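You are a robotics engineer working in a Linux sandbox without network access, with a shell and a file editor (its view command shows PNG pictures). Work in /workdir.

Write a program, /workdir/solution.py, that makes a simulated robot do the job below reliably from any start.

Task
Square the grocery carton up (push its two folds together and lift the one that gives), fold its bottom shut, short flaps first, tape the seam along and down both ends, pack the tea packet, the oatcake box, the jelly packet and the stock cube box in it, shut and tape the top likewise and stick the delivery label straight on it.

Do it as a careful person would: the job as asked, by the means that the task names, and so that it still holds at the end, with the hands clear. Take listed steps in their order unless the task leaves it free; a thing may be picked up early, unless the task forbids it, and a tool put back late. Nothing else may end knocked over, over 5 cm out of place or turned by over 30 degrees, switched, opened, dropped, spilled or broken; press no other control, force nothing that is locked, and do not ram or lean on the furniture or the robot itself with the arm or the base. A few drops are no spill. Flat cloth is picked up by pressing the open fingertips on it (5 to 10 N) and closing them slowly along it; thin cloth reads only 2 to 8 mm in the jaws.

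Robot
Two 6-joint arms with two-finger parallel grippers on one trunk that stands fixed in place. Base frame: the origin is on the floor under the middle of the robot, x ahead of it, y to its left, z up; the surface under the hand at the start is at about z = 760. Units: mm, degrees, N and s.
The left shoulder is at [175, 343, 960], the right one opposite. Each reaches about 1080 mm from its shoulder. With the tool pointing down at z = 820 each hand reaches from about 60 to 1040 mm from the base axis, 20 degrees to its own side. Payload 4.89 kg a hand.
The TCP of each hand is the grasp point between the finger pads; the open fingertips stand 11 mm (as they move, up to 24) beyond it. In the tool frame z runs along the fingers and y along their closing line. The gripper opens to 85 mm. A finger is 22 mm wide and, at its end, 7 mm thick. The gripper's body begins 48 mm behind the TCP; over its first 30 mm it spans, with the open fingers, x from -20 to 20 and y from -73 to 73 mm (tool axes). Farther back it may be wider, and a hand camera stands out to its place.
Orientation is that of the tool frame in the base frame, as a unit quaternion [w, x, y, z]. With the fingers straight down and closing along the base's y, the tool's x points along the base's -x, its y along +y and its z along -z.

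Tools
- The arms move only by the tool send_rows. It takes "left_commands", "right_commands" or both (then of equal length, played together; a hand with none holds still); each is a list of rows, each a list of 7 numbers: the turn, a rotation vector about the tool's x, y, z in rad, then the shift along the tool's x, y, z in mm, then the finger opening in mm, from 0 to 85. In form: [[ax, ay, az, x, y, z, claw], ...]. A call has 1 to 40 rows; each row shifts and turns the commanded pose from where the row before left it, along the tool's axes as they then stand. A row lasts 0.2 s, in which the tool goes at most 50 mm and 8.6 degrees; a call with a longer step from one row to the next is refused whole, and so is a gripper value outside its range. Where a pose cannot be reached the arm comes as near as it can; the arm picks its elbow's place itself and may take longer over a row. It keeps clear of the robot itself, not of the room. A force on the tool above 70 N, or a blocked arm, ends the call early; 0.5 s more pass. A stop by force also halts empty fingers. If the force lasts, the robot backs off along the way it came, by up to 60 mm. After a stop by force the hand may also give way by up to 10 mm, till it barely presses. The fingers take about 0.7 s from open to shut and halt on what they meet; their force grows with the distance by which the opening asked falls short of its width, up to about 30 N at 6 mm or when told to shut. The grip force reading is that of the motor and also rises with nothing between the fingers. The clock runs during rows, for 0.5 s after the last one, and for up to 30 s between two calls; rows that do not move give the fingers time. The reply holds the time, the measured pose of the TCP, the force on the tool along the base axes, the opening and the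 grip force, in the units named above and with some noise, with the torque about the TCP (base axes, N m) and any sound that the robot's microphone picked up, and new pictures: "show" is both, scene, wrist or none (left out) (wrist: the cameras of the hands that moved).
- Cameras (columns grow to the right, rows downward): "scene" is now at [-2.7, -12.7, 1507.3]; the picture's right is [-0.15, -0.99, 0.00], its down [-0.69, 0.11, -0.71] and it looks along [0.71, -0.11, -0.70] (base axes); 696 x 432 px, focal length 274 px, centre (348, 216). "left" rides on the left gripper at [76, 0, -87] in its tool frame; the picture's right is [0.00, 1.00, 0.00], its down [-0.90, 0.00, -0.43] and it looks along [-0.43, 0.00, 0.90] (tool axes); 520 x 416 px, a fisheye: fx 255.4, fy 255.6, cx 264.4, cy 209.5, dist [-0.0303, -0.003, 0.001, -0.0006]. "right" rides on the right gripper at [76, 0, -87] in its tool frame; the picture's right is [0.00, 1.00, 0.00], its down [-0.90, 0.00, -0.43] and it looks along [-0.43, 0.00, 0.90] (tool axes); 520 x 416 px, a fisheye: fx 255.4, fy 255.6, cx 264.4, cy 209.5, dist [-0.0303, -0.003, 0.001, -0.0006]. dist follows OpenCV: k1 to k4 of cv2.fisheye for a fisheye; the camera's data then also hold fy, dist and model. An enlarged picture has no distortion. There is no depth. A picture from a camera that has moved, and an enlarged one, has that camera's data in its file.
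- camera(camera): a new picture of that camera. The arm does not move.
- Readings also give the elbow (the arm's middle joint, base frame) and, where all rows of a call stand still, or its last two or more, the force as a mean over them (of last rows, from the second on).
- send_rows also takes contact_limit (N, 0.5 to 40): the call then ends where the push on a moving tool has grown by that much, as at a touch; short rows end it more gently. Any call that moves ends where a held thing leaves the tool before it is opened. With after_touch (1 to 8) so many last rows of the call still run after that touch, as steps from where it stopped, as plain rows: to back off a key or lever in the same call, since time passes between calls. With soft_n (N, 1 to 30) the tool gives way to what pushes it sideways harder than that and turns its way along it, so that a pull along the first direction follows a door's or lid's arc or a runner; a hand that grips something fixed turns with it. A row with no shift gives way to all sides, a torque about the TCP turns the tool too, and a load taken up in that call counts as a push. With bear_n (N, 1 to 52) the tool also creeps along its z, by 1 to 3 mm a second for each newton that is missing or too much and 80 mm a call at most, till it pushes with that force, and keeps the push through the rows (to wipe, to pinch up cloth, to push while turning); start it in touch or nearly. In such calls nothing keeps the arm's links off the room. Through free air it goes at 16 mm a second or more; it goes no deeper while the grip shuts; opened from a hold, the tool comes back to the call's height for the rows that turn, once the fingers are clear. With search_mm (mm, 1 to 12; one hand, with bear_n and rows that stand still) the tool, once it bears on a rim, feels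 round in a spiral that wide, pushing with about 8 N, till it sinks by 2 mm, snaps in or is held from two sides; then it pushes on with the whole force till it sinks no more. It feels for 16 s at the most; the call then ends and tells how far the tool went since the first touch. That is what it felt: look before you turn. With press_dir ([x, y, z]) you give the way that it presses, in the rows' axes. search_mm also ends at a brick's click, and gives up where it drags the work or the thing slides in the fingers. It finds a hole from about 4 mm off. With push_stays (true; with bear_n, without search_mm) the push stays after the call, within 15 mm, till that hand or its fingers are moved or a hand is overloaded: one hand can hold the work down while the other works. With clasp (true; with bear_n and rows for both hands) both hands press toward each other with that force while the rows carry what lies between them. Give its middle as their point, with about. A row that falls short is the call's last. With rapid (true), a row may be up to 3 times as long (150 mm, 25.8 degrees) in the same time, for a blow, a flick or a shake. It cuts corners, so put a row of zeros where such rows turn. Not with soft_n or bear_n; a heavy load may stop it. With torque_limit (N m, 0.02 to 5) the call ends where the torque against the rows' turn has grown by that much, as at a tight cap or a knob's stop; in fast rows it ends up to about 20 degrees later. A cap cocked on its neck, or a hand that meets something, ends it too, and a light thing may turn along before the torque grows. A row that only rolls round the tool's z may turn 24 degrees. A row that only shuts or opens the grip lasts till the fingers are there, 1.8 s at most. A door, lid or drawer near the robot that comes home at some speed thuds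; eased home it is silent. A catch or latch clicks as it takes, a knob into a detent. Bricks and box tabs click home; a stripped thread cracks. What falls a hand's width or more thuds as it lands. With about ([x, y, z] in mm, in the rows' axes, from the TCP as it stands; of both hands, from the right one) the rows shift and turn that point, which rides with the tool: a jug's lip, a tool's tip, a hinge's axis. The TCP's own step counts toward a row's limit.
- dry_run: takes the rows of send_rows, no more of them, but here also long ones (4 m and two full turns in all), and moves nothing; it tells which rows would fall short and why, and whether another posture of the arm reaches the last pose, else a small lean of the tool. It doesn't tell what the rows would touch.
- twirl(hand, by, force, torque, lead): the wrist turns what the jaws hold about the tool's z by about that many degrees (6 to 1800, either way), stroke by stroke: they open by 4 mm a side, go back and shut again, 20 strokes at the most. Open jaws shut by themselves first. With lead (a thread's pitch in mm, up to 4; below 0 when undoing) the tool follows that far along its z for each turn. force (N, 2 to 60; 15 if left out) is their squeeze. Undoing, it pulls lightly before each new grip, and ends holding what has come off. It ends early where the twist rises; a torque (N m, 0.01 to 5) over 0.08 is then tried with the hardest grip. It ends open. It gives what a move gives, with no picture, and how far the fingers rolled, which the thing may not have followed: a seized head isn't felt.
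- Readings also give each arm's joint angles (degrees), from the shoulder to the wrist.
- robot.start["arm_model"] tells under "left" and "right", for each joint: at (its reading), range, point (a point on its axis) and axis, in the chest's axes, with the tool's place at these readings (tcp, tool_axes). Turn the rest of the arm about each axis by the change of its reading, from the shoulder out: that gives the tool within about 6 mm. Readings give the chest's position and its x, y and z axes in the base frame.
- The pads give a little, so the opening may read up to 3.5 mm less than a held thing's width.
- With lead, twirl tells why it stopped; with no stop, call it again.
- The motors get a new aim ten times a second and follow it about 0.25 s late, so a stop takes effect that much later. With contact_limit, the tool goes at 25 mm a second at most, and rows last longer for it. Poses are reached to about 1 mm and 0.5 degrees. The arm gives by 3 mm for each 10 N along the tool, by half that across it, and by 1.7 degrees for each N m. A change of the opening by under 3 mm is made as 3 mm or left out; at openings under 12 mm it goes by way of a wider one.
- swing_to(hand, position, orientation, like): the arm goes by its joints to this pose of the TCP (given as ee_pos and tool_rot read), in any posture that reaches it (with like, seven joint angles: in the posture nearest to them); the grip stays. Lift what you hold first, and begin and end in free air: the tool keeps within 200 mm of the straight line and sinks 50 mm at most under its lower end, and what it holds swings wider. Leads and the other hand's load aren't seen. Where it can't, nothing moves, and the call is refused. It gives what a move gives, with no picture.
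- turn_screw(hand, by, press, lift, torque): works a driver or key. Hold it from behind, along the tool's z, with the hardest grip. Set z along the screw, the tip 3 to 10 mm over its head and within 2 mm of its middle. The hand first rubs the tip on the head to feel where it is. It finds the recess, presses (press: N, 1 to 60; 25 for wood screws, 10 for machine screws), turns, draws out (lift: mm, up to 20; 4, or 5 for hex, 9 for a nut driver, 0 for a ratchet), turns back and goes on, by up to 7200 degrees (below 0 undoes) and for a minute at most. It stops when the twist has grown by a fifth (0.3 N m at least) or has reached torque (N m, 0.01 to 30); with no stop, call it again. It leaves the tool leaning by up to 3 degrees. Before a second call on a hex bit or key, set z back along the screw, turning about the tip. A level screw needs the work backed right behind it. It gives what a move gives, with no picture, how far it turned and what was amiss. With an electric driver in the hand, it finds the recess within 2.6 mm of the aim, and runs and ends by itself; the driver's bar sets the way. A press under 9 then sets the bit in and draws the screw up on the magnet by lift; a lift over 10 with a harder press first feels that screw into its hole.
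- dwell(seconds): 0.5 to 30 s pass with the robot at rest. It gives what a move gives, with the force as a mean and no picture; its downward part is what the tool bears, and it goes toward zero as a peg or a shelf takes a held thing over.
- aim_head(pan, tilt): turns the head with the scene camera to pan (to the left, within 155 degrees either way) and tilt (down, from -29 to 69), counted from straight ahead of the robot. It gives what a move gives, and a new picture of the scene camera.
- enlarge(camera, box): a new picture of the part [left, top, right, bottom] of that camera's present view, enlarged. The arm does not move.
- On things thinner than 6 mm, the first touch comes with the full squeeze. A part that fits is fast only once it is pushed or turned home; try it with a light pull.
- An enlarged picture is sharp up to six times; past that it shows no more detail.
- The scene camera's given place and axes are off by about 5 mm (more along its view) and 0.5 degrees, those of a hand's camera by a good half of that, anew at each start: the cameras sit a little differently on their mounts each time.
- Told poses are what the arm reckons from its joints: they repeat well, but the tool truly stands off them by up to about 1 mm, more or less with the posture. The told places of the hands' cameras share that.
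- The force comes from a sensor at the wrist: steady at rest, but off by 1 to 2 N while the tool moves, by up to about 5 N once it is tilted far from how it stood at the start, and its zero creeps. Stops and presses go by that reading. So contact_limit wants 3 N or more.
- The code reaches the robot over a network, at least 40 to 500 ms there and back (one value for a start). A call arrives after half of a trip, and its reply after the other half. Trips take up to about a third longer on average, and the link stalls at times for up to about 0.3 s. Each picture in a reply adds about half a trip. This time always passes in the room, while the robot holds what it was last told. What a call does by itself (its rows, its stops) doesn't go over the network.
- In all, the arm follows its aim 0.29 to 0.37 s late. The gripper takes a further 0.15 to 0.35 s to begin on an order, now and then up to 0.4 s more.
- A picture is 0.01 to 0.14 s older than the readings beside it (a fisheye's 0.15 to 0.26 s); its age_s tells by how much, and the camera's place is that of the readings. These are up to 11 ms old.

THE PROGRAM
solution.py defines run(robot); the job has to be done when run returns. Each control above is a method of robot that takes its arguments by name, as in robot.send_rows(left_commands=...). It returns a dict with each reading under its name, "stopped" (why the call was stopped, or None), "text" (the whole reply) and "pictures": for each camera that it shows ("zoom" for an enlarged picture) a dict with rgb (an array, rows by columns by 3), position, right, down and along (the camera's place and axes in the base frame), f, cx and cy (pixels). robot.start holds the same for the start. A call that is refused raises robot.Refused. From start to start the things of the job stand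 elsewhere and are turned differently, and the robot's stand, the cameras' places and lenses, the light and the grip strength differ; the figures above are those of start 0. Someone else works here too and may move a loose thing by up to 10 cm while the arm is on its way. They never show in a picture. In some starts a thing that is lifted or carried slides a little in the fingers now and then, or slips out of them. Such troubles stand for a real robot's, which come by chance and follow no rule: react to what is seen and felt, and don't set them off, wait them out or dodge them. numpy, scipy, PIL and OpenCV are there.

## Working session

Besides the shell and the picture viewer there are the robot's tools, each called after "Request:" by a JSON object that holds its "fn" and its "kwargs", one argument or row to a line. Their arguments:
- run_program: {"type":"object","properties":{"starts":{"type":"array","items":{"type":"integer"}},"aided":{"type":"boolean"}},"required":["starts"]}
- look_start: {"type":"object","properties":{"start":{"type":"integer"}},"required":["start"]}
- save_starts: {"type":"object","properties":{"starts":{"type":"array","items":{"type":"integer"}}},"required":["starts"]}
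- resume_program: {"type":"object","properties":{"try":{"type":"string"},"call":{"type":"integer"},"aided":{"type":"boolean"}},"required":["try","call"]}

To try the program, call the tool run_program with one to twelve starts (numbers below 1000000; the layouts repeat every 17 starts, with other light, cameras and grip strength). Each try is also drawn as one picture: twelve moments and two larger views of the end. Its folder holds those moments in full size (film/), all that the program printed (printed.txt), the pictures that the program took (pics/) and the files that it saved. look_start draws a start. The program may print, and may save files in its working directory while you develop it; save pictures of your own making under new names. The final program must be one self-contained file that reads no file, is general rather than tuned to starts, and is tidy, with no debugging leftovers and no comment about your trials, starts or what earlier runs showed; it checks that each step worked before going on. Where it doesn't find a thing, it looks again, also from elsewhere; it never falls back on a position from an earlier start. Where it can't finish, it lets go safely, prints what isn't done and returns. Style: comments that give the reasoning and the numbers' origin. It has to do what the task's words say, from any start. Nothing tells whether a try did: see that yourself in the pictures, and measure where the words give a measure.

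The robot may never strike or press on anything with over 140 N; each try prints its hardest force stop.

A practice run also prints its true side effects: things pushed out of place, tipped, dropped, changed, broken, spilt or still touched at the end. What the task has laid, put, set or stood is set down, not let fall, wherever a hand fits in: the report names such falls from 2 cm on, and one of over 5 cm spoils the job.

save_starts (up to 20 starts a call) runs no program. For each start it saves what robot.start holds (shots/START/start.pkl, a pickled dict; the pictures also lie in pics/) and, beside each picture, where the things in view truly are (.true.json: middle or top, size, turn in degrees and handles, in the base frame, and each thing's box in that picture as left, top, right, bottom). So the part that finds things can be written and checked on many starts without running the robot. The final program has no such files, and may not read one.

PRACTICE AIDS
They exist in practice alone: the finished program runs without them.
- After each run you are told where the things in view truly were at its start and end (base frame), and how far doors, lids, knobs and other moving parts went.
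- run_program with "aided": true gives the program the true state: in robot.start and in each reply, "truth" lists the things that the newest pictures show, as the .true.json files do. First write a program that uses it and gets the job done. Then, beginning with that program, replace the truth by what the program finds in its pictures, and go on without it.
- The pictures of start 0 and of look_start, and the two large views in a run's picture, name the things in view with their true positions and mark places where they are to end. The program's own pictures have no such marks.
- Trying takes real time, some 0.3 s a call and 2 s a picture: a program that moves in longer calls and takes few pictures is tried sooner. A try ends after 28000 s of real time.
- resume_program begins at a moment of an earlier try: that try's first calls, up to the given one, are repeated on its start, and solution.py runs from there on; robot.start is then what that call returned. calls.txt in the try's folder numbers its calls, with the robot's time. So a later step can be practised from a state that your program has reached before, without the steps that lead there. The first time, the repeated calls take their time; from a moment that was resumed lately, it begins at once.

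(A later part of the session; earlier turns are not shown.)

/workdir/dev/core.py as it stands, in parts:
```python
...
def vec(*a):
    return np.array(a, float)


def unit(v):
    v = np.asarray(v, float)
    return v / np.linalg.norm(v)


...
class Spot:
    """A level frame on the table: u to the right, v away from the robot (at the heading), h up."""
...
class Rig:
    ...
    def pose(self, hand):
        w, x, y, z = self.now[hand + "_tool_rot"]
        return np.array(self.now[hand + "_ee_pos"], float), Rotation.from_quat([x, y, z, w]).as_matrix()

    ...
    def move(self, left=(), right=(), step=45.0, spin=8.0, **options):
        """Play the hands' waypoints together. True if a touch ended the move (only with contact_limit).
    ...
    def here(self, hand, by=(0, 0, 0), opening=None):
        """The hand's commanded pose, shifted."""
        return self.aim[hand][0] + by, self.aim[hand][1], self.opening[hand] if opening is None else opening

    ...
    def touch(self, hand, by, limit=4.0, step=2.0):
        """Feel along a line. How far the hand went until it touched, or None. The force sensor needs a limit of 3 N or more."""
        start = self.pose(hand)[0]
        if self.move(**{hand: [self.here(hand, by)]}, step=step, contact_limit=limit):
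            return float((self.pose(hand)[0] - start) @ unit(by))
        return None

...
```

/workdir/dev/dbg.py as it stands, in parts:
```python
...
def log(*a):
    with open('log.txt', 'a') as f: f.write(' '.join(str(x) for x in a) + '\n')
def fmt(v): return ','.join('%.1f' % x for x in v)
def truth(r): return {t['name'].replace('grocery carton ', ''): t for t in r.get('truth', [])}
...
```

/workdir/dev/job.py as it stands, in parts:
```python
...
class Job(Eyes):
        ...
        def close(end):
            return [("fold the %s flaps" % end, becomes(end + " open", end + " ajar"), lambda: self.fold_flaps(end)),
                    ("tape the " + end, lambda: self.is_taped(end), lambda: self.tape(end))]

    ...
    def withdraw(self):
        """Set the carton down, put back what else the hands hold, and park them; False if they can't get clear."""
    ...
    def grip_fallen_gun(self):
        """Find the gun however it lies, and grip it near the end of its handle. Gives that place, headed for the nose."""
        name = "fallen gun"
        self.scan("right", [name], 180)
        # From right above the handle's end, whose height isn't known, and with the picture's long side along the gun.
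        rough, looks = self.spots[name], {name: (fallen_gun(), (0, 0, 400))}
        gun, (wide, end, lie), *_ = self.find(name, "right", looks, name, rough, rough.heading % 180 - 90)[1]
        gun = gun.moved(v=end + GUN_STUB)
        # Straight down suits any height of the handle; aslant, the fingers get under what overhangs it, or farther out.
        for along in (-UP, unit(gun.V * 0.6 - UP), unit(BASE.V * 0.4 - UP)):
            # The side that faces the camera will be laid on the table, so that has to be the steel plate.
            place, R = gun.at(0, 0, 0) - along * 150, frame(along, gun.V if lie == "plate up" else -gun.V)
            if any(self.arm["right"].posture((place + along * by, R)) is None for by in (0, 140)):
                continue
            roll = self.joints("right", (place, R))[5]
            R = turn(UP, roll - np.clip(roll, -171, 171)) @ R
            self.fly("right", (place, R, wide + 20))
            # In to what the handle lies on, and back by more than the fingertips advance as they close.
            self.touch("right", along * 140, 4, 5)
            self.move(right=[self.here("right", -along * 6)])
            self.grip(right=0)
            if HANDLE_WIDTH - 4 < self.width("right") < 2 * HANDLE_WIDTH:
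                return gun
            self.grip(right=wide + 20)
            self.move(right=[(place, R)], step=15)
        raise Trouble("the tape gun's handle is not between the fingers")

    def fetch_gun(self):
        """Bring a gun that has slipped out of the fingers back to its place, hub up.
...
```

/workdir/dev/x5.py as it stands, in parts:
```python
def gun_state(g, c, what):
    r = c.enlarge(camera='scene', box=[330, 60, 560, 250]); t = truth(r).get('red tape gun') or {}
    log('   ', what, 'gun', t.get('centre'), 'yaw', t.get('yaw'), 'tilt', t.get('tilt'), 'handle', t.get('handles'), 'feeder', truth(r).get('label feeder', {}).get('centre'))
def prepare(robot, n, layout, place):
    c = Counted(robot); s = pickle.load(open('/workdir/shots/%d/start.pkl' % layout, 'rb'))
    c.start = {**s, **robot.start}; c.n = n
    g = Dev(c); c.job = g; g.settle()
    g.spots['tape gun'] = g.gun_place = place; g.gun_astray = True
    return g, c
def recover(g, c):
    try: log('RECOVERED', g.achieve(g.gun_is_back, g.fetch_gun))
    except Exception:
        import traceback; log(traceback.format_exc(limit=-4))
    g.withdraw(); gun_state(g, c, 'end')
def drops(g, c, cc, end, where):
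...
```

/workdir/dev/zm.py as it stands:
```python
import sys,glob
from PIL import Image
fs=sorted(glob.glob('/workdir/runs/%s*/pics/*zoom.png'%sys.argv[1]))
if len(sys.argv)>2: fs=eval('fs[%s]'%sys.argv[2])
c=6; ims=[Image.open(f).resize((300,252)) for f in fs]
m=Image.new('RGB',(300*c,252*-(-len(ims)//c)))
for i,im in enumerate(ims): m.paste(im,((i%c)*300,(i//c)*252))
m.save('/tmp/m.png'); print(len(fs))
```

```bash
cd /workdir/dev; sed -n 150,332p core.py; grep -n "def fallen_gun" -A32 sight.py; grep -n "def tape_gun" -A14 sight.py
```

```text
            q += np.degrees(step * min(1.0, 0.3 / np.abs(step).max()))
        return None

    def posture(self, pose):
        """The elbow-up joint angles for a pose, or None. The roll is left to the end, since only the last joint makes it."""
        q = vec(0, 30, 90, 120, 90, 0)  # elbow up and bent square, fingers down
        p, R = self.forward(q)[:2]
        swung = Rotation.align_vectors([pose[1][:, 2]], [R[:, 2]])[0].as_matrix() @ R
        for t in np.linspace(0.2, 1, 5):
            q = self.follow(blend((p, R), (pose[0], swung), t), q)
            if q is None:
                return None
        q[5] += math.degrees(turn_between(swung, pose[1]) @ swung.T @ self.forward(q)[3][5])
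        q[5] = (q[5] + 180) % 360 - 180
        return q

    def reaches(self, pose):
        """Whether the arm gets there with some room at each joint's end and without its elbow stretched."""
        q = self.posture(pose)
        return q is not None and q[2] > 25 and bool(np.all((q > self.range[:, 0] + 4) & (q < self.range[:, 1] - 4)))


class Rig:
    """Moves the hands through poses (position, orientation[, opening]) given in the base frame."""

    def __init__(self, robot):
        self.robot = robot
        self.now = robot.start
        self.arm = {h: Arm(robot.start, h) for h in HANDS}
        # Rows are steps from the commanded pose, which lies beyond the measured one while a hand presses.
        self.aim = {h: self.pose(h) for h in HANDS}
        self.opening = {h: min(85.0, self.width(h)) for h in HANDS}
        self.carries = {}  # the name of what each hand holds
        self.zero = {h: np.zeros(3) for h in HANDS}  # the force reading without a touch

    def pose(self, hand):
        w, x, y, z = self.now[hand + "_tool_rot"]
        return np.array(self.now[hand + "_ee_pos"], float), Rotation.from_quat([x, y, z, w]).as_matrix()

    def force(self, hand):
        return np.array(self.now[hand + "_ft_force"], float)

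    def width(self, hand):
        return float(self.now[hand + "_width"])

    def settle(self, hands=HANDS):
        """Take the measured poses as the commanded ones: right in free air and after a stop."""
        for hand in hands:
            self.aim[hand] = self.pose(hand)

    def subdivide(self, paths, step, spin):
        """Each hand's poses row by row; the hands reach their n-th waypoints together."""
        last = {h: (*self.aim[h], self.opening[h]) for h in paths}
        rows = {h: [] for h in paths}
        for k in range(max(map(len, paths.values()))):
            goals = {h: (*path[min(k, len(path) - 1)], last[h][2])[:3] for h, path in paths.items()}
            count = max(max(np.linalg.norm(goals[h][0] - last[h][0]) / step,
                            math.degrees(np.linalg.norm(turn_between(last[h][1], goals[h][1]))) / spin) for h in paths)
            count = max(1, math.ceil(count - 1e-6))
            for h in paths:
                rows[h] += [(*blend(last[h], goals[h], i / count), goals[h][2]) for i in range(1, count + 1)]
            last = goals
        return rows

    def send(self, poses, **options):
        """One call of send_rows, with each pose given as a step from the one before."""
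        commands = {}
        for hand, path in poses.items():
            commands[hand + "_commands"] = rows = []
            for p, R, opening in path:
                p0, R0 = self.aim[hand]
                rows.append([*turn_between(R0, R).tolist(), *(R0.T @ (p - p0)).tolist(), float(opening)])
                self.aim[hand], self.opening[hand] = (p, R), opening
        self.now = self.robot.send_rows(**commands, **options)

    def move(self, left=(), right=(), step=45.0, spin=8.0, **options):
        """Play the hands' waypoints together. True if a touch ended the move (only with contact_limit).

        A row goes at most `step` mm and `spin` degrees (the robot allows 50 and 8.6), and a call takes 40 rows.
        A waypoint given several times is a pause of 0.2 s for each repeat, in which the lagging arm catches up.
        """
        paths = {h: list(path) for h, path in zip(HANDS, (left, right)) if len(path)}
        while all(paths.values()):
            poses = self.subdivide(paths, step, spin)
            self.send({h: rows[:40] for h, rows in poses.items()}, **options)
            stop, done = self.now["stopped"], 40
            if stop or "out of reach" in self.now["text"]:
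                # A stop makes the robot forget what both hands were told, so a resting hand's push has to be given anew.
                resting = {h: [self.aim[h]] * len(poses[next(iter(poses))]) for h in HANDS}
                poses = {**resting, **poses}
                self.settle()
                if not stop:
                    raise Trouble("an arm could not reach where it had to go")
                let_go = re.search(r"row (\d+) \((left|right) hand\): the held thing left", stop)
                if not let_go:
                    if "contact_limit" in options:
                        return True
                    raise Trouble("an arm met something on its way")
                # The robot also reports this when two open fingers just lift off a surface.
                if let_go[2] in self.carries:
                    raise Trouble("the %s slipped out of the fingers" % self.carries.pop(let_go[2]))
                done = int(let_go[1]) - 1
            paths = {h: rows[done:] for h, rows in poses.items()}
        return False

    def joints(self, hand, pose):
        q = self.arm[hand].posture(pose)
        if q is None:
            raise Trouble("a place is out of the %s arm's reach" % hand)
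        return q

    def route(self, hand, waypoints):
        """Straight lines through the waypoints, with the turns that the joints would make, so that none runs out."""
        arm, path = self.arm[hand], []
        last, q0 = self.aim[hand], np.array(self.now[hand + "_joint angles"], float)[arm.live]
        for goal in waypoints:
            q1 = self.joints(hand, goal)
            for t in (0.25, 0.5, 0.75):
                path.append((last[0] + (goal[0] - last[0]) * t, arm.forward(q0 + (q1 - q0) * t)[1], *goal[2:]))
            path.append(goal)
            last, q0 = goal, q1
        return path

    def travel(self, left=(), right=(), **options):
        """A move through free air, which ends at rest."""
        ways = {h: way for h, way in zip(HANDS, (left, right)) if len(way)}
        self.settle(ways)
        return self.move(**{h: self.route(h, way) + [way[-1]] for h, way in ways.items()}, **options)

    def together(self, pairs, **options):
        """Move through a list of (left, right) waypoints."""
        left, right = zip(*pairs)
        return self.move(left=left, right=right, **options)

    def here(self, hand, by=(0, 0, 0), opening=None):
        """The hand's commanded pose, shifted."""
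        return self.aim[hand][0] + by, self.aim[hand][1], self.opening[hand] if opening is None else opening

    def grip(self, **openings):
        """Set the fingers and wait for them: they start up to 0.75 s late."""
        self.move(**{h: [self.here(h, opening=o)] * 4 for h, o in openings.items()})

    def touch(self, hand, by, limit=4.0, step=2.0):
        """Feel along a line. How far the hand went until it touched, or None. The force sensor needs a limit of 3 N or more."""
        start = self.pose(hand)[0]
        if self.move(**{hand: [self.here(hand, by)]}, step=step, contact_limit=limit):
            return float((self.pose(hand)[0] - start) @ unit(by))
        return None

    def tare(self, hand):
        """Note what the force sensor reads in free air: its zero shifts as the tool tilts."""
        self.move(**{hand: [self.here(hand)] * 3})
        self.zero[hand] = self.force(hand)

    def push(self, hand, direction):
        return float((self.zero[hand] - self.force(hand)) @ direction)

    def bear(self, hand, direction, newtons, most=12.0):
        """Creep along a direction until the hand pushes with that force; how far it went.

        Unlike a touch this stops nothing, so the other hand keeps its own push. Arm and fingers give by about 0.5 mm a newton.
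        """
        went, nearly = 0.0, 0
        for _ in range(14):
            lack = newtons - self.push(hand, direction)
            # Two steps close most of any gap. If a third is needed, the grip itself gives, and two thirds of the force must do.
            nearly += abs(lack) < newtons / 3
            if -newtons / 3 < lack < (newtons / 8 if nearly < 3 else newtons / 3):
                return went
            step = float(np.clip(lack * 0.5, -3, max(3, 0.3 * newtons)))
            went += step
            if went > most:
                break
            self.move(**{hand: [self.here(hand, direction * step)] * 4})
        raise Trouble("the %s hand found nothing to press on" % hand)

    def stroke(self, hand, by, direction, newtons, stage):
        """Slide or roll along a surface, and mend the push after every stage; how far it crept."""
        count, crept = math.ceil(np.linalg.norm(by) / stage), self.bear(hand, direction, newtons, 8)
        for _ in range(count):
            self.move(**{hand: [self.here(hand, by / count)] * 3}, step=4)
            crept += self.bear(hand, direction, newtons, 8)
        return crept
278:def fallen_gun():
279-    """The gun however it has come to rest, about the free end of its handle: that bar, its end, and the roll beyond it.
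280-
281-    The handle may lean on something and so look larger, hence its width and the place of its end are left open.
282-    """
283-    u, v, h = HUB[1] - HANDLE[1], HUB[0] - HANDLE_END, GUN_HEIGHT + HANDLE[2]
284-
285-    def bar(half):
286-        return np.vstack([*[line((k, 15, h), (k, 90, h), 16) for k in (-half, half)], painted("red", line((0, 15, h), (0, 90, h)))])
287-
288-    def end(k):
289-        return np.vstack([line((-8, k, h), (8, k, h), 6), painted("red", line((-6, k + 5, h), (6, k + 5, h), 4))])
290-
291-    def roll(side):
292-        """The quarter that is farthest from the handle's line, which the gun's steel plate doesn't hide from either side."""
293-        rim, ring = (np.roll(circle(side * u, v, h + 10, r, 48), 6 if side > 0 else 30, 0)[:12] for r in (ROLL_RADIUS, 46))
294-        return np.vstack([rim, painted("tape", ring)])
295-
296-    band = [line((k, v - 45, h + 20), (k, v + 25, h + 20), 12 if k == 0 else 6) for k in (-TAPE / 2, TAPE / 2, 0)]
297-    return [{width: bar(width / 2) for width in (22, 28, 34, 40)}, {k: end(k) for k in range(-30, 16, 3)},
298-            {"hub up": roll(-1), "on edge": np.vstack([*band[:2], painted("tape", band[2])]), "plate up": roll(1)}]
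299-
300-
301-def label(h, slopes=((0, 0),), overhang=0):
302-    """The label, its blue heading (from 90 mm on) towards +v and its other end at the height h.
303-
304-    Held by that end, it starts at a slope and sags by a further angle, as a beam does under its own weight.
305-    What overhangs the feeder is white on the white table, and has no edges to go by.
306-    """
307-    def shape(slope, sag):
308-        u, part = LABEL[0] / 2, np.arange(0.5, LABEL[1]) / LABEL[1]
309-        angles = np.radians(slope + sag * (1 - (1 - part) ** 3))
310-        spine = np.cumsum(np.column_stack([0 * part, np.cos(angles), -np.sin(angles)]), axis=0) + vec(0, -LABEL[1] / 2, h)
269:def tape_gun():
270-    """The gun on its side, about the middle of its handle: a red hub in the roll of tape, and the handle's two sides."""
271-    u, v, h = HANDLE[1] - HUB[1], HUB[0] - HANDLE[0], GUN_HEIGHT + HUB[2]
272-    top = GUN_HEIGHT + HANDLE[2]
273-    return [{0: np.vstack([circle(u, v, h, HUB_RADIUS), circle(u, v, h, ROLL_RADIUS), painted("red", circle(u, v, h, 28, 10)),
274-                           painted("tape", circle(u, v, h, 46, 10)),
275-                           *[line((k, -60, top - 3), (k, 60, top - 3), 14) for k in (-HANDLE_WIDTH / 2, HANDLE_WIDTH / 2)]])}]
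276-
277-
278-def fallen_gun():
279-    """The gun however it has come to rest, about the free end of its handle: that bar, its end, and the roll beyond it.
280-
281-    The handle may lean on something and so look larger, hence its width and the place of its end are left open.
282-    """
283-    u, v, h = HUB[1] - HANDLE[1], HUB[0] - HANDLE_END, GUN_HEIGHT + HANDLE[2]
```

```bash
cd /workdir/dev; cat > x7.py <<'E'
class Watch(Dev):
    def send(s, poses, **o):
        if s.carries.get('right') != 'fallen gun' or 'contact_limit' in o or list(poses) != ['right']: return super().send(poses, **o)
        rows = poses['right']
        for i in range(0, len(rows), 6):
            super().send(dict(right=rows[i:i + 6]), **o)
            if s.now['stopped']: return
            keep = s.now; t = truth(s.robot.enlarge(camera='scene', box=[300, 20, 560, 250])).get('red tape gun')
            if t:
                p, R = s.pose('right'); h, c = np.array(t['handles'][0], float), np.array(t['centre'], float)
                v = c - h; n = unit(v - R[:, 1] * (v @ R[:, 1])); side = np.cross(n, R[:, 1]); side *= np.sign(side @ (np.cross(R[:, 2], R[:, 1])) * 0 + 1)
                log('    tcp', fmt(p), 'pitch %.0f' % math.degrees(math.acos(-R[2, 2])), 'stub %.0f across %.0f' % (58 + (p - h) @ n, (p - h) @ side), 'in hand %.0f' % math.degrees(math.atan2(n @ R[:, 0], n @ R[:, 2])), 'from down %.0f' % math.degrees(math.acos(-n[2])), 'nose', fmt(h + 236 * n), 'sway %.0f' % (v @ R[:, 1]))
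def run(robot):
    g, c = prepare(robot, 460, 14, Spot(668, -345, 3)); g.__class__ = Watch
    g.offset['right'] = vec(3, -1.1, -4.2); g.gun_astray = True; g.spots['tape gun'] = Spot(681, -336, 3)
    for i in range(2):
        try: g.fetch_gun()
        except Trouble as e: log('TROUBLE', e)
        g.withdraw(); gun_state(g, c, 'end')
E
./mk.sh core.py sizes.py sight.py eyes.py job.py dbg.py x5.py x7.py
```

```text
(no output)
```

Request:
{"fn": "resume_program", "kwargs": {
  "try": "066_start20414",
  "call": 460,
  "aided": true
}}

```text
start 20414: the program ran to its end; ended at 1510 s after 69 calls; force stops 0; side effects: none; picture: runs/068_start20414/film.png
truly, at the start (base frame, mm): grocery carton middle [742.0, 72.0, 762.0], turned -91.0 degrees; tea packet middle [637.0, 320.0, 784.0], turned -89.0 degrees; grocery carton inside top [698.0, 72.0, 848.0], turned -91.0 degrees; oatcake box middle [716.0, 319.0, 784.0], turned -93.0 degrees; jelly packet middle [795.0, 318.0, 778.0], turned -90.0 degrees; stock cube box middle [874.0, 317.0, 777.0], turned -94.0 degrees; delivery label middle [719.0, -476.0, 835.0], turned -91.0 degrees; grocery carton back bottom flap middle [646.0, -97.0, 772.0], turned to 0.0 degrees (shut 90.0, open 0.0); grocery tray middle [755.0, 318.0, 766.0], turned -91.0 degrees; grocery carton back wall middle [740.0, -98.0, 772.0], turned to 178.0 degrees (shut 90.0, open 0.0); grocery carton left bottom flap middle [653.0, 108.0, 769.0], turned to 0.0 degrees (shut 90.0, open 0.0); grocery carton front bottom flap middle [648.0, 73.0, 762.0], turned to 0.0 degrees (shut 90.0, open 0.0); grocery carton left wall middle [743.0, 107.0, 769.0], turned to 2.0 degrees (shut 90.0, open 0.0); red tape gun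 middle [758.0, -327.0, 789.0], turned -1.0 degrees; grocery carton back top flap middle [834.0, -99.0, 772.0], turned to 0.0 degrees (shut 90.0, open 0.0)
truly, at the end (base frame, mm): grocery carton middle [775.0, 10.0, 812.0], turned -58.0 degrees; oatcake box middle [678.0, 0.0, 827.0], turned 122.0 degrees; stock cube box middle [737.0, -90.0, 808.0], turned -58.0 degrees; delivery label middle [719.0, -476.0, 835.0], turned -91.0 degrees; label feeder middle [745.0, -477.0, 797.0], turned -91.0 degrees; red tape gun middle [777.0, -330.0, 847.0], turned 3.0 degrees; grocery tray middle [755.0, 318.0, 766.0], turned -91.0 degrees; grocery carton back top flap middle [659.0, -67.0, 890.0], turned to 52.1 degrees (shut 90.0, open 0.0); grocery carton right top flap middle [744.0, -104.0, 860.0], turned to 88.3 degrees (shut 90.0, open 0.0); grocery carton back wall middle [630.0, -85.0, 812.0], turned to 91.2 degrees (shut 90.0, open 0.0); grocery carton right wall middle [767.0, -141.0, 812.0], turned to 88.8 degrees (shut 90.0, open 0.0); grocery carton left wall middle [638.0, 66.0, 812.0], turned to 88.8 degrees (shut 90.0, open 0.0)
truly, parts that move: grocery carton back bottom flap turns from 90 (shut) to 0 (open) degrees: 0 at the start, 0 to 0 on the way, 0 at the end; grocery carton back wall turns from 90 (shut) to 0 (open) degrees: 178 at the start, 91.2 to 178 on the way, 91.2 at the end; grocery carton left bottom flap turns from 90 (shut) to 0 (open) degrees: 0 at the start, 0 to 89.7 on the way, 89.7 at the end; grocery carton front bottom flap turns from 90 (shut) to 0 (open) degrees: 0 at the start, 0 to 90 on the way, 90 at the end; grocery carton left wall turns from 90 (shut) to 0 (open) degrees: 2 at the start, 2 to 88.8 on the way, 88.8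 at the end; grocery carton back top flap turns from 90 (shut) to 0 (open) degrees: 0 at the start, 0 to 52.1 on the way, 52.1 at the end; grocery carton right top flap turns from 90 (shut) to 0 (open) degrees: 88.3 at the start, 88.3 to 88.3 on the way, 88.3 at the end; grocery carton right wall turns from 90 (shut) to 0 (open) degrees: 88.8 at the start, 88.8 to 88.8 on the way, 88.8 at the end
```

```bash
cd /workdir; grep -v "fit \|camera\|SEEN" runs/068*/log.txt | grep -v "enlarge " | cut -c1-170; python3 dev/zm.py 068
```

```text
461 t1390 scan:789<grip_fallen_gun:1306 |r 721,-273,1186 F-1.6,-0.9,1.6 w85
462 t1391 scan:789<grip_fallen_gun:1306 |r 721,-273,1186 F-1.6,-0.8,1.8 w85
464 t1397 grip_fallen_gun:1309<fetch_gun:1335 |r 613,-273,1065 F-0.7,-0.1,0.5 w85
465 t1398 grip_fallen_gun:1309<fetch_gun:1335 |r 613,-273,1065 F-1.0,0.2,0.5 w85
467 t1404 grip_fallen_gun:1319<fetch_gun:1335 |r 648,-338,909 F-0.2,0.9,1.3 w42
468 t1410 touch:295<grip_fallen_gun:1321 |r 649,-338,782 e0.0,0.1,11.9 F-0.2,0.7,1.9 w42 stopped in row 28 (right hand): TOUCH
469 t1411 grip_fallen_gun:1322<fetch_gun:1335 |r 649,-338,788 F-1.0,-0.1,0.9 w42
470 t1413 grip:290<grip_fallen_gun:1323 |r 649,-338,788 F-0.6,0.1,1.8 w22
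471 t1415 fetch_gun:1351 |r 662,-338,868 F-0.4,0.1,-2.8 w22
    MOVED red tape gun 768.0,-315.0,789.0,3.0,0.0 -> 781.0,-316.0,832.0,2.0,18.0
    tcp 662.5,-337.8,867.5 pitch 0 stub 28 across -2 in hand -73 from down 73 nose 917.1,-327.7,789.8 sway 17
473 t1418 fetch_gun:1351 |r 700,-336,940 F-2.3,0.9,-1.3 w22
    tcp 700.3,-335.9,940.1 pitch 0 stub 22 across -6 in hand -53 from down 54 nose 923.0,-327.0,784.2 sway 18
475 t1419 fetch_gun:1351 |r 725,-335,972 F-2.0,0.9,-2.2 w22
    tcp 724.8,-334.7,971.9 pitch 0 stub 21 across -11 in hand -43 from down 44 nose 920.7,-326.9,782.2 sway 17
477 t1422 fetch_gun:1354 |r 726,-335,1113 F-0.8,0.1,-3.4 w22
    tcp 726.3,-334.6,1112.7 pitch 15 stub 28 across -35 in hand 25 from down 10 nose 713.8,-338.6,844.7 sway 16
479 t1424 fetch_gun:1354 |r 727,-335,1160 e1.7,-0.4,-0.1 F-1.2,0.5,-4.1 w22
    tcp 726.7,-335.0,1159.9 pitch 20 stub 28 across -35 in hand 25 from down 6 nose 736.0,-337.7,892.2 sway 16
481 t1426 fetch_gun:1354 |r 810,-328,1118 F-2.4,1.3,-1.9 w22
    tcp 810.3,-327.8,1117.5 pitch 65 stub 43 across -41 in hand 65 from down 0 nose 849.8,-327.5,866.0 sway 14
483 t1428 fetch_gun:1354 |r 839,-326,1044 e1.5,-0.1,-1.4 F-1.9,0.5,-1.0 w22
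    tcp 838.6,-326.2,1043.7 pitch 79 stub 50 across -40 in hand 80 from down 1 nose 874.7,-324.0,799.0 sway 13
485 t1430 fetch_gun:1354 |r 839,-326,1044 e1.5,-0.1,-1.4 F-1.9,0.4,-1.2 w22
    tcp 838.6,-326.2,1043.7 pitch 79 stub 50 across -40 in hand 80 from down 1 nose 874.7,-324.0,799.0 sway 13
487 t1432 fetch_gun:1355 |r 785,-329,1030 e1.9,0.1,0.7 F-1.8,1.5,2.4 w0 stopped in row 6 (right hand): the held thing left the tool
TROUBLE the fallen gun slipped out of the fingers
488 t1434 grip:290<withdraw:898 |l 558,400,1099 F0.9,-0.2,0.6 w85 |r 785,-329,1030 F-2.1,1.1,2.5 w30
489 t1436 withdraw:903 |r 730,-332,1039 F-1.7,0.9,2.0 w30
490 t1440 rest:728<withdraw:904 |r 560,-400,1100 F-1.3,-0.4,0.5 w85
    end gun [834.0, -371.0, 809.0] yaw -55.0 tilt 90 handle [[780.0, -295.0, 792.0]] feeder [745.0, -477.0, 797.0]
492 t1446 scan:789<grip_fallen_gun:1306 |r 720,-272,1185 F-1.3,1.0,1.6 w85
493 t1446 scan:789<grip_fallen_gun:1306 |r 720,-272,1185 F-1.1,0.5,1.6 w85
495 t1458 grip_fallen_gun:1309<fetch_gun:1335 |r 694,-289,1066 F-0.5,0.4,0.8 w85
496 t1459 grip_fallen_gun:1309<fetch_gun:1335 |r 694,-289,1066 F-0.8,0.7,1.0 w85
497 t1460 grip_fallen_gun:1309<fetch_gun:1335 |r 694,-289,1066 F-0.8,0.8,0.8 w85
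499 t1466 grip_fallen_gun:1319<fetch_gun:1335 |r 765,-276,910 F-0.9,0.5,1.3 w54
500 t1472 touch:295<grip_fallen_gun:1321 |r 764,-276,780 e-1.4,0.3,9.9 F0.2,0.1,1.6 w54 stopped in row 28 (right hand): TOUCH
501 t1473 grip_fallen_gun:1322<fetch_gun:1335 |r 765,-276,786 F-0.4,0.6,0.7 w54
502 t1476 grip:290<grip_fallen_gun:1323 |r 765,-276,786 F-0.9,0.6,1.7 w34
503 t1478 fetch_gun:1351 |r 773,-287,866 F-0.4,0.7,-1.8 w34
    MOVED red tape gun 834.0,-371.0,809.0,-55.0,90.0 -> 844.0,-387.0,828.0,-55.0,90.0
    tcp 772.8,-287.1,866.4 pitch 0 stub 25 across -1 in hand -73 from down 72 nose 921.7,-496.0,785.4 sway 0
505 t1480 fetch_gun:1351 |r 794,-318,939 F-0.7,0.3,-0.9 w34
    MOVED red tape gun 844.0,-387.0,828.0,-55.0,90.0 -> 850.0,-396.0,844.0,-54.0,90.0
    tcp 794.2,-317.5,938.8 pitch 0 stub 19 across -8 in hand -42 from down 42 nose 904.6,-472.5,739.5 sway -0
507 t1482 fetch_gun:1351 |r 809,-337,970 F-1.3,0.9,-2.3 w34
    tcp 808.7,-337.1,969.8 pitch 0 stub 18 across -16 in hand -26 from down 26 nose 886.8,-446.6,728.6 sway -0
509 t1484 fetch_gun:1354 |r 809,-338,1112 F-1.2,0.7,-4.0 w34
    tcp 809.1,-338.0,1112.3 pitch 15 stub 24 across -29 in hand 12 from down 13 nose 860.1,-313.6,846.8 sway -0
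511 t1486 fetch_gun:1354 |r 809,-338,1160 F-1.1,0.3,-2.7 w34
    tcp 809.2,-338.1,1159.9 pitch 20 stub 24 across -30 in hand 17 from down 9 nose 857.1,-315.7,893.8 sway -1
513 t1488 fetch_gun:1354 |r 816,-335,1146 F-1.1,0.7,-2.0 w34
    tcp 815.9,-334.9,1146.3 pitch 35 stub 30 across -35 in hand 34 from down 1 nose 855.8,-336.5,883.1 sway -1
515 t1491 fetch_gun:1354 |r 838,-326,1105 F-2.4,0.6,-0.5 w34
    tcp 838.1,-326.4,1105.1 pitch 80 stub 48 across -37 in hand 80 from down 0 nose 875.0,-324.2,859.0 sway -0
517 t1493 fetch_gun:1354 |r 837,-327,1045 F-2.0,0.8,-1.2 w34
    tcp 837.3,-326.6,1045.0 pitch 80 stub 47 across -38 in hand 80 from down 0 nose 875.0,-324.5,798.0 sway -0
519 t1495 fetch_gun:1355 |r 783,-330,1030 F-1.7,0.3,-1.6 w34
    tcp 783.3,-329.7,1029.9 pitch 80 stub 48 across -38 in hand 80 from down 1 nose 818.4,-327.6,783.0 sway -1
521 t1497 fetch_gun:1355 |r 724,-332,996 F-1.7,0.9,1.2 w34
    tcp 723.8,-332.4,995.5 pitch 80 stub 45 across -38 in hand 73 from down 7 nose 790.4,-328.7,752.6 sway 0
523 t1500 fetch_gun:1355 |r 676,-335,948 F-1.1,1.7,1.4 w34
    tcp 676.0,-334.9,947.5 pitch 70 stub 33 across -38 in hand 44 from down 26 nose 823.6,-327.2,728.5 sway 1
525 t1502 fetch_gun:1355 |r 647,-336,902 e4.9,0.0,13.5 F-2.2,1.2,1.7 w0 stopped in row 5 (right hand): the held thing left the tool
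TROUBLE the fallen gun slipped out of the fingers
526 t1504 grip:290<withdraw:898 |l 558,400,1099 F1.5,-0.3,0.7 w85 |r 647,-336,902 F-1.8,1.0,1.7 w30
527 t1506 withdraw:903 |r 603,-339,934 F-1.1,1.0,2.0 w30
528 t1510 rest:728<withdraw:904 |r 559,-399,1101 F-1.0,0.7,0.7 w85
    end gun [777.0, -330.0, 847.0] yaw 3.0 tilt 90 handle [[728.0, -332.0, 928.0]] feeder [745.0, -477.0, 797.0]
22
```

View /tmp/m.png

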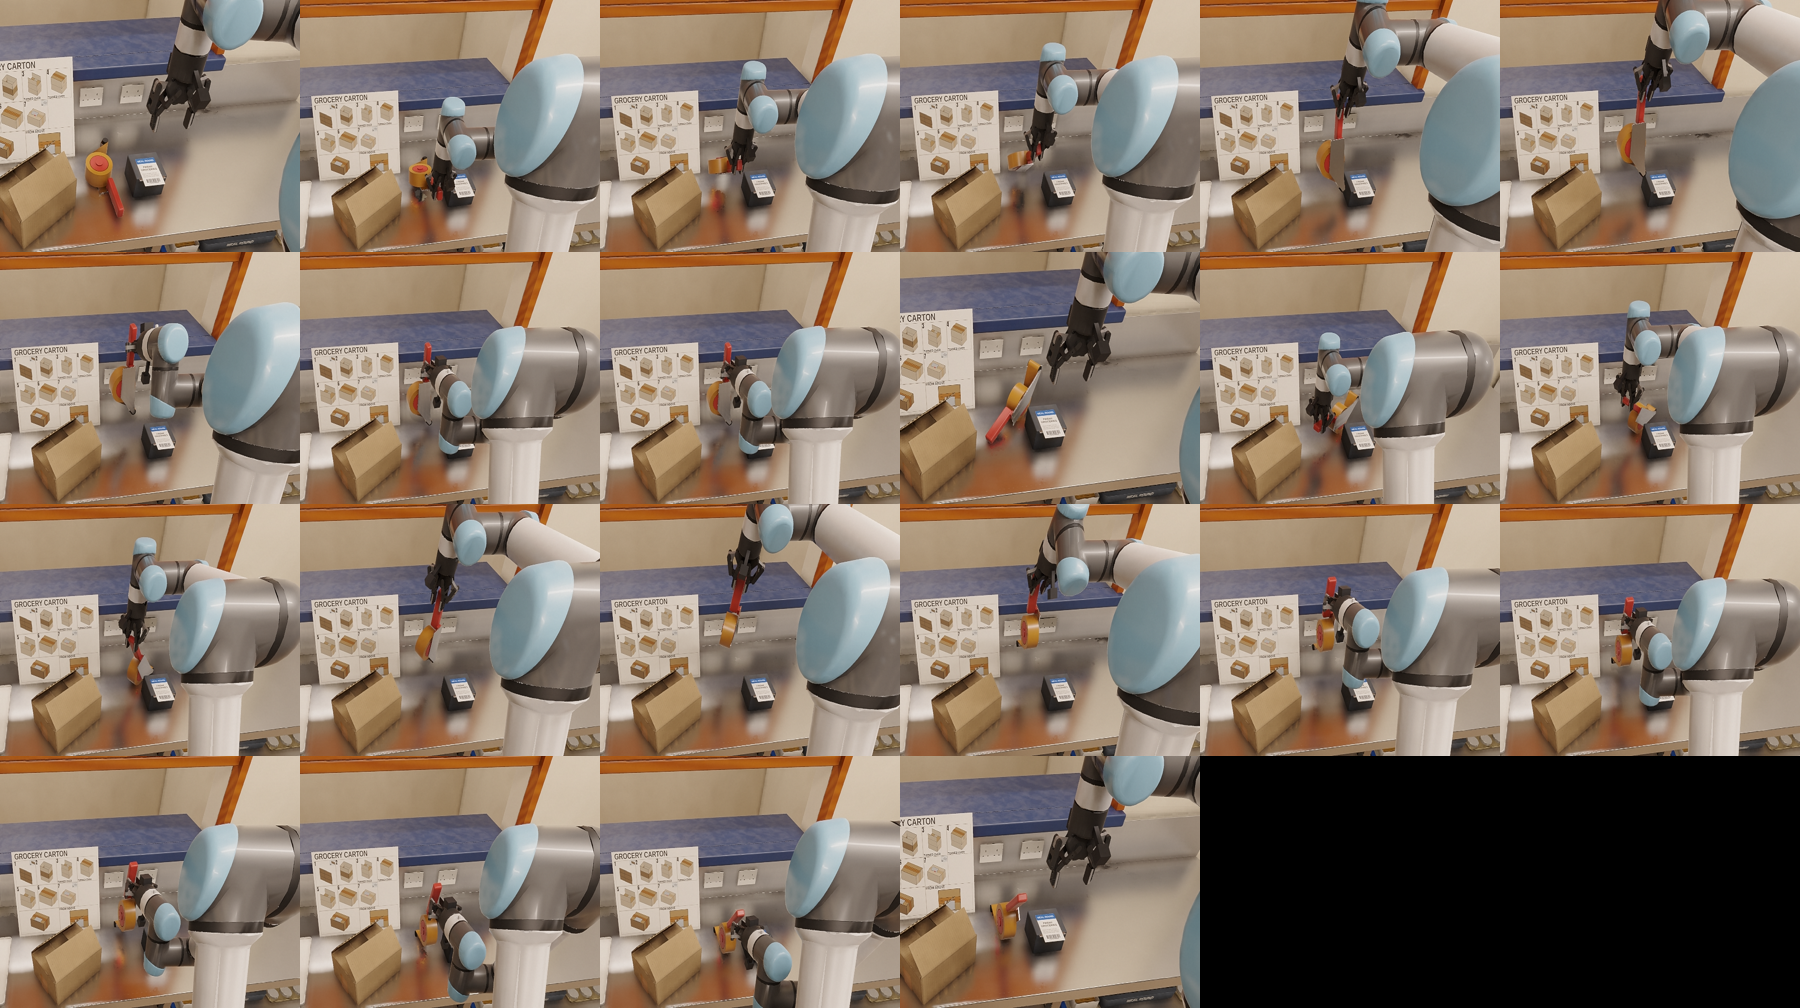

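```bash
cd /workdir/dev; python3 - <<'E'
s=open('job.py').read()
old='''            # In to what the handle lies on, and back by more than the fingertips advance as they close.
            self.touch("right", along * 140, 4, 5)
            self.move(right=[self.here("right", -along * 6)])
'''
new='''            # In to the table and back to 22 mm above it, which is on the handle's side however the gun lies. The gun will
            # swing about the very fingertips, and would slip off if they were past the handle's lower edge.
            self.touch("right", along * 140, 4, 5)
            self.move(right=[self.here("right", -along * 23)])
'''
assert old in s
open('job.py','w').write(s.replace(old,new))
s=open('x7.py').read()
s=s[:s.index('    for i in range(2)')]+'''    try: g.fetch_gun()
    except Trouble as e: log('TROUBLE', e)
    g.withdraw(); recover(g, c)
    drops(g, c, Spot(702, -36, 32), 'top', (100, 0.4, 0.6, 160, 0.8))
'''
open('x7.py','w').write(s)
E
./mk.sh core.py sizes.py sight.py eyes.py job.py dbg.py x5.py x7.py
```

```text
(no output)
```

Request:
{"fn": "resume_program", "kwargs": {
  "try": "066_start20414",
  "call": 460,
  "aided": true
}}

```text
start 20414: the program ran to its end; ended at 2296 s after 420 calls; force stops 0; side effects: none; picture: runs/069_start20414/film.png
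truly, at the start (base frame, mm): grocery carton middle [742.0, 72.0, 762.0], turned -91.0 degrees; tea packet middle [637.0, 320.0, 784.0], turned -89.0 degrees; grocery carton inside top [698.0, 72.0, 848.0], turned -91.0 degrees; oatcake box middle [716.0, 319.0, 784.0], turned -93.0 degrees; jelly packet middle [795.0, 318.0, 778.0], turned -90.0 degrees; stock cube box middle [874.0, 317.0, 777.0], turned -94.0 degrees; delivery label middle [719.0, -476.0, 835.0], turned -91.0 degrees; grocery carton back bottom flap middle [646.0, -97.0, 772.0], turned to 0.0 degrees (shut 90.0, open 0.0); grocery tray middle [755.0, 318.0, 766.0], turned -91.0 degrees; grocery carton back wall middle [740.0, -98.0, 772.0], turned to 178.0 degrees (shut 90.0, open 0.0); grocery carton left bottom flap middle [653.0, 108.0, 769.0], turned to 0.0 degrees (shut 90.0, open 0.0); grocery carton front bottom flap middle [648.0, 73.0, 762.0], turned to 0.0 degrees (shut 90.0, open 0.0); grocery carton left wall middle [743.0, 107.0, 769.0], turned to 2.0 degrees (shut 90.0, open 0.0); red tape gun middle [758.0, -327.0, 789.0], turned -1.0 degrees; grocery carton back top flap middle [834.0, -99.0, 772.0], turned to 0.0 degrees (shut 90.0, open 0.0)
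truly, at the end (base frame, mm): grocery carton middle [753.0, -14.0, 812.0], turned -70.0 degrees; oatcake box middle [659.0, -7.0, 827.0], turned 108.0 degrees; stock cube box middle [696.0, -109.0, 808.0], turned -71.0 degrees; delivery label middle [719.0, -477.0, 835.0], turned -91.0 degrees; label feeder middle [745.0, -477.0, 797.0], turned -91.0 degrees; grocery carton right top flap middle [699.0, -120.0, 861.0], turned to 87.7 degrees (shut 90.0, open 0.0); grocery carton back top flap middle [618.0, -68.0, 896.0], turned to 40.6 degrees (shut 90.0, open 0.0); grocery tray middle [755.0, 318.0, 766.0], turned -91.0 degrees; grocery carton right wall middle [715.0, -160.0, 812.0], turned to 88.8 degrees (shut 90.0, open 0.0); grocery carton back wall middle [592.0, -77.0, 812.0], turned to 91.2 degrees (shut 90.0, open 0.0); grocery carton left wall middle [630.0, 69.0, 812.0], turned to 88.8 degrees (shut 90.0, open 0.0); grocery carton left top flap middle [646.0, 28.0, 861.0], turned to 87.9 degrees (shut 90.0, open 0.0)
truly, parts that move: grocery carton back bottom flap turns from 90 (shut) to 0 (open) degrees: 0 at the start, 0 to 90 on the way, 90 at the end; grocery carton back wall turns from 90 (shut) to 0 (open) degrees: 178 at the start, 91.2 to 178 on the way, 91.2 at the end; grocery carton left bottom flap turns from 90 (shut) to 0 (open) degrees: 0 at the start, 0 to 89.7 on the way, 89.7 at the end; grocery carton front bottom flap turns from 90 (shut) to 0 (open) degrees: 0 at the start, 0 to 90 on the way, 90 at the end; grocery carton left wall turns from 90 (shut) to 0 (open) degrees: 2 at the start, 2 to 88.8 on the way, 88.8 at the end; grocery carton back top flap turns from 90 (shut) to 0 (open) degrees: 0 at the start, 0 to 52.1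 on the way, 40.6 at the end; grocery carton right top flap turns from 90 (shut) to 0 (open) degrees: 88.3 at the start, 87.4 to 88.3 on the way, 87.7 at the end; grocery carton right wall turns from 90 (shut) to 0 (open) degrees: 88.8 at the start, 88.8 to 88.8 on the way, 88.8 at the end
```

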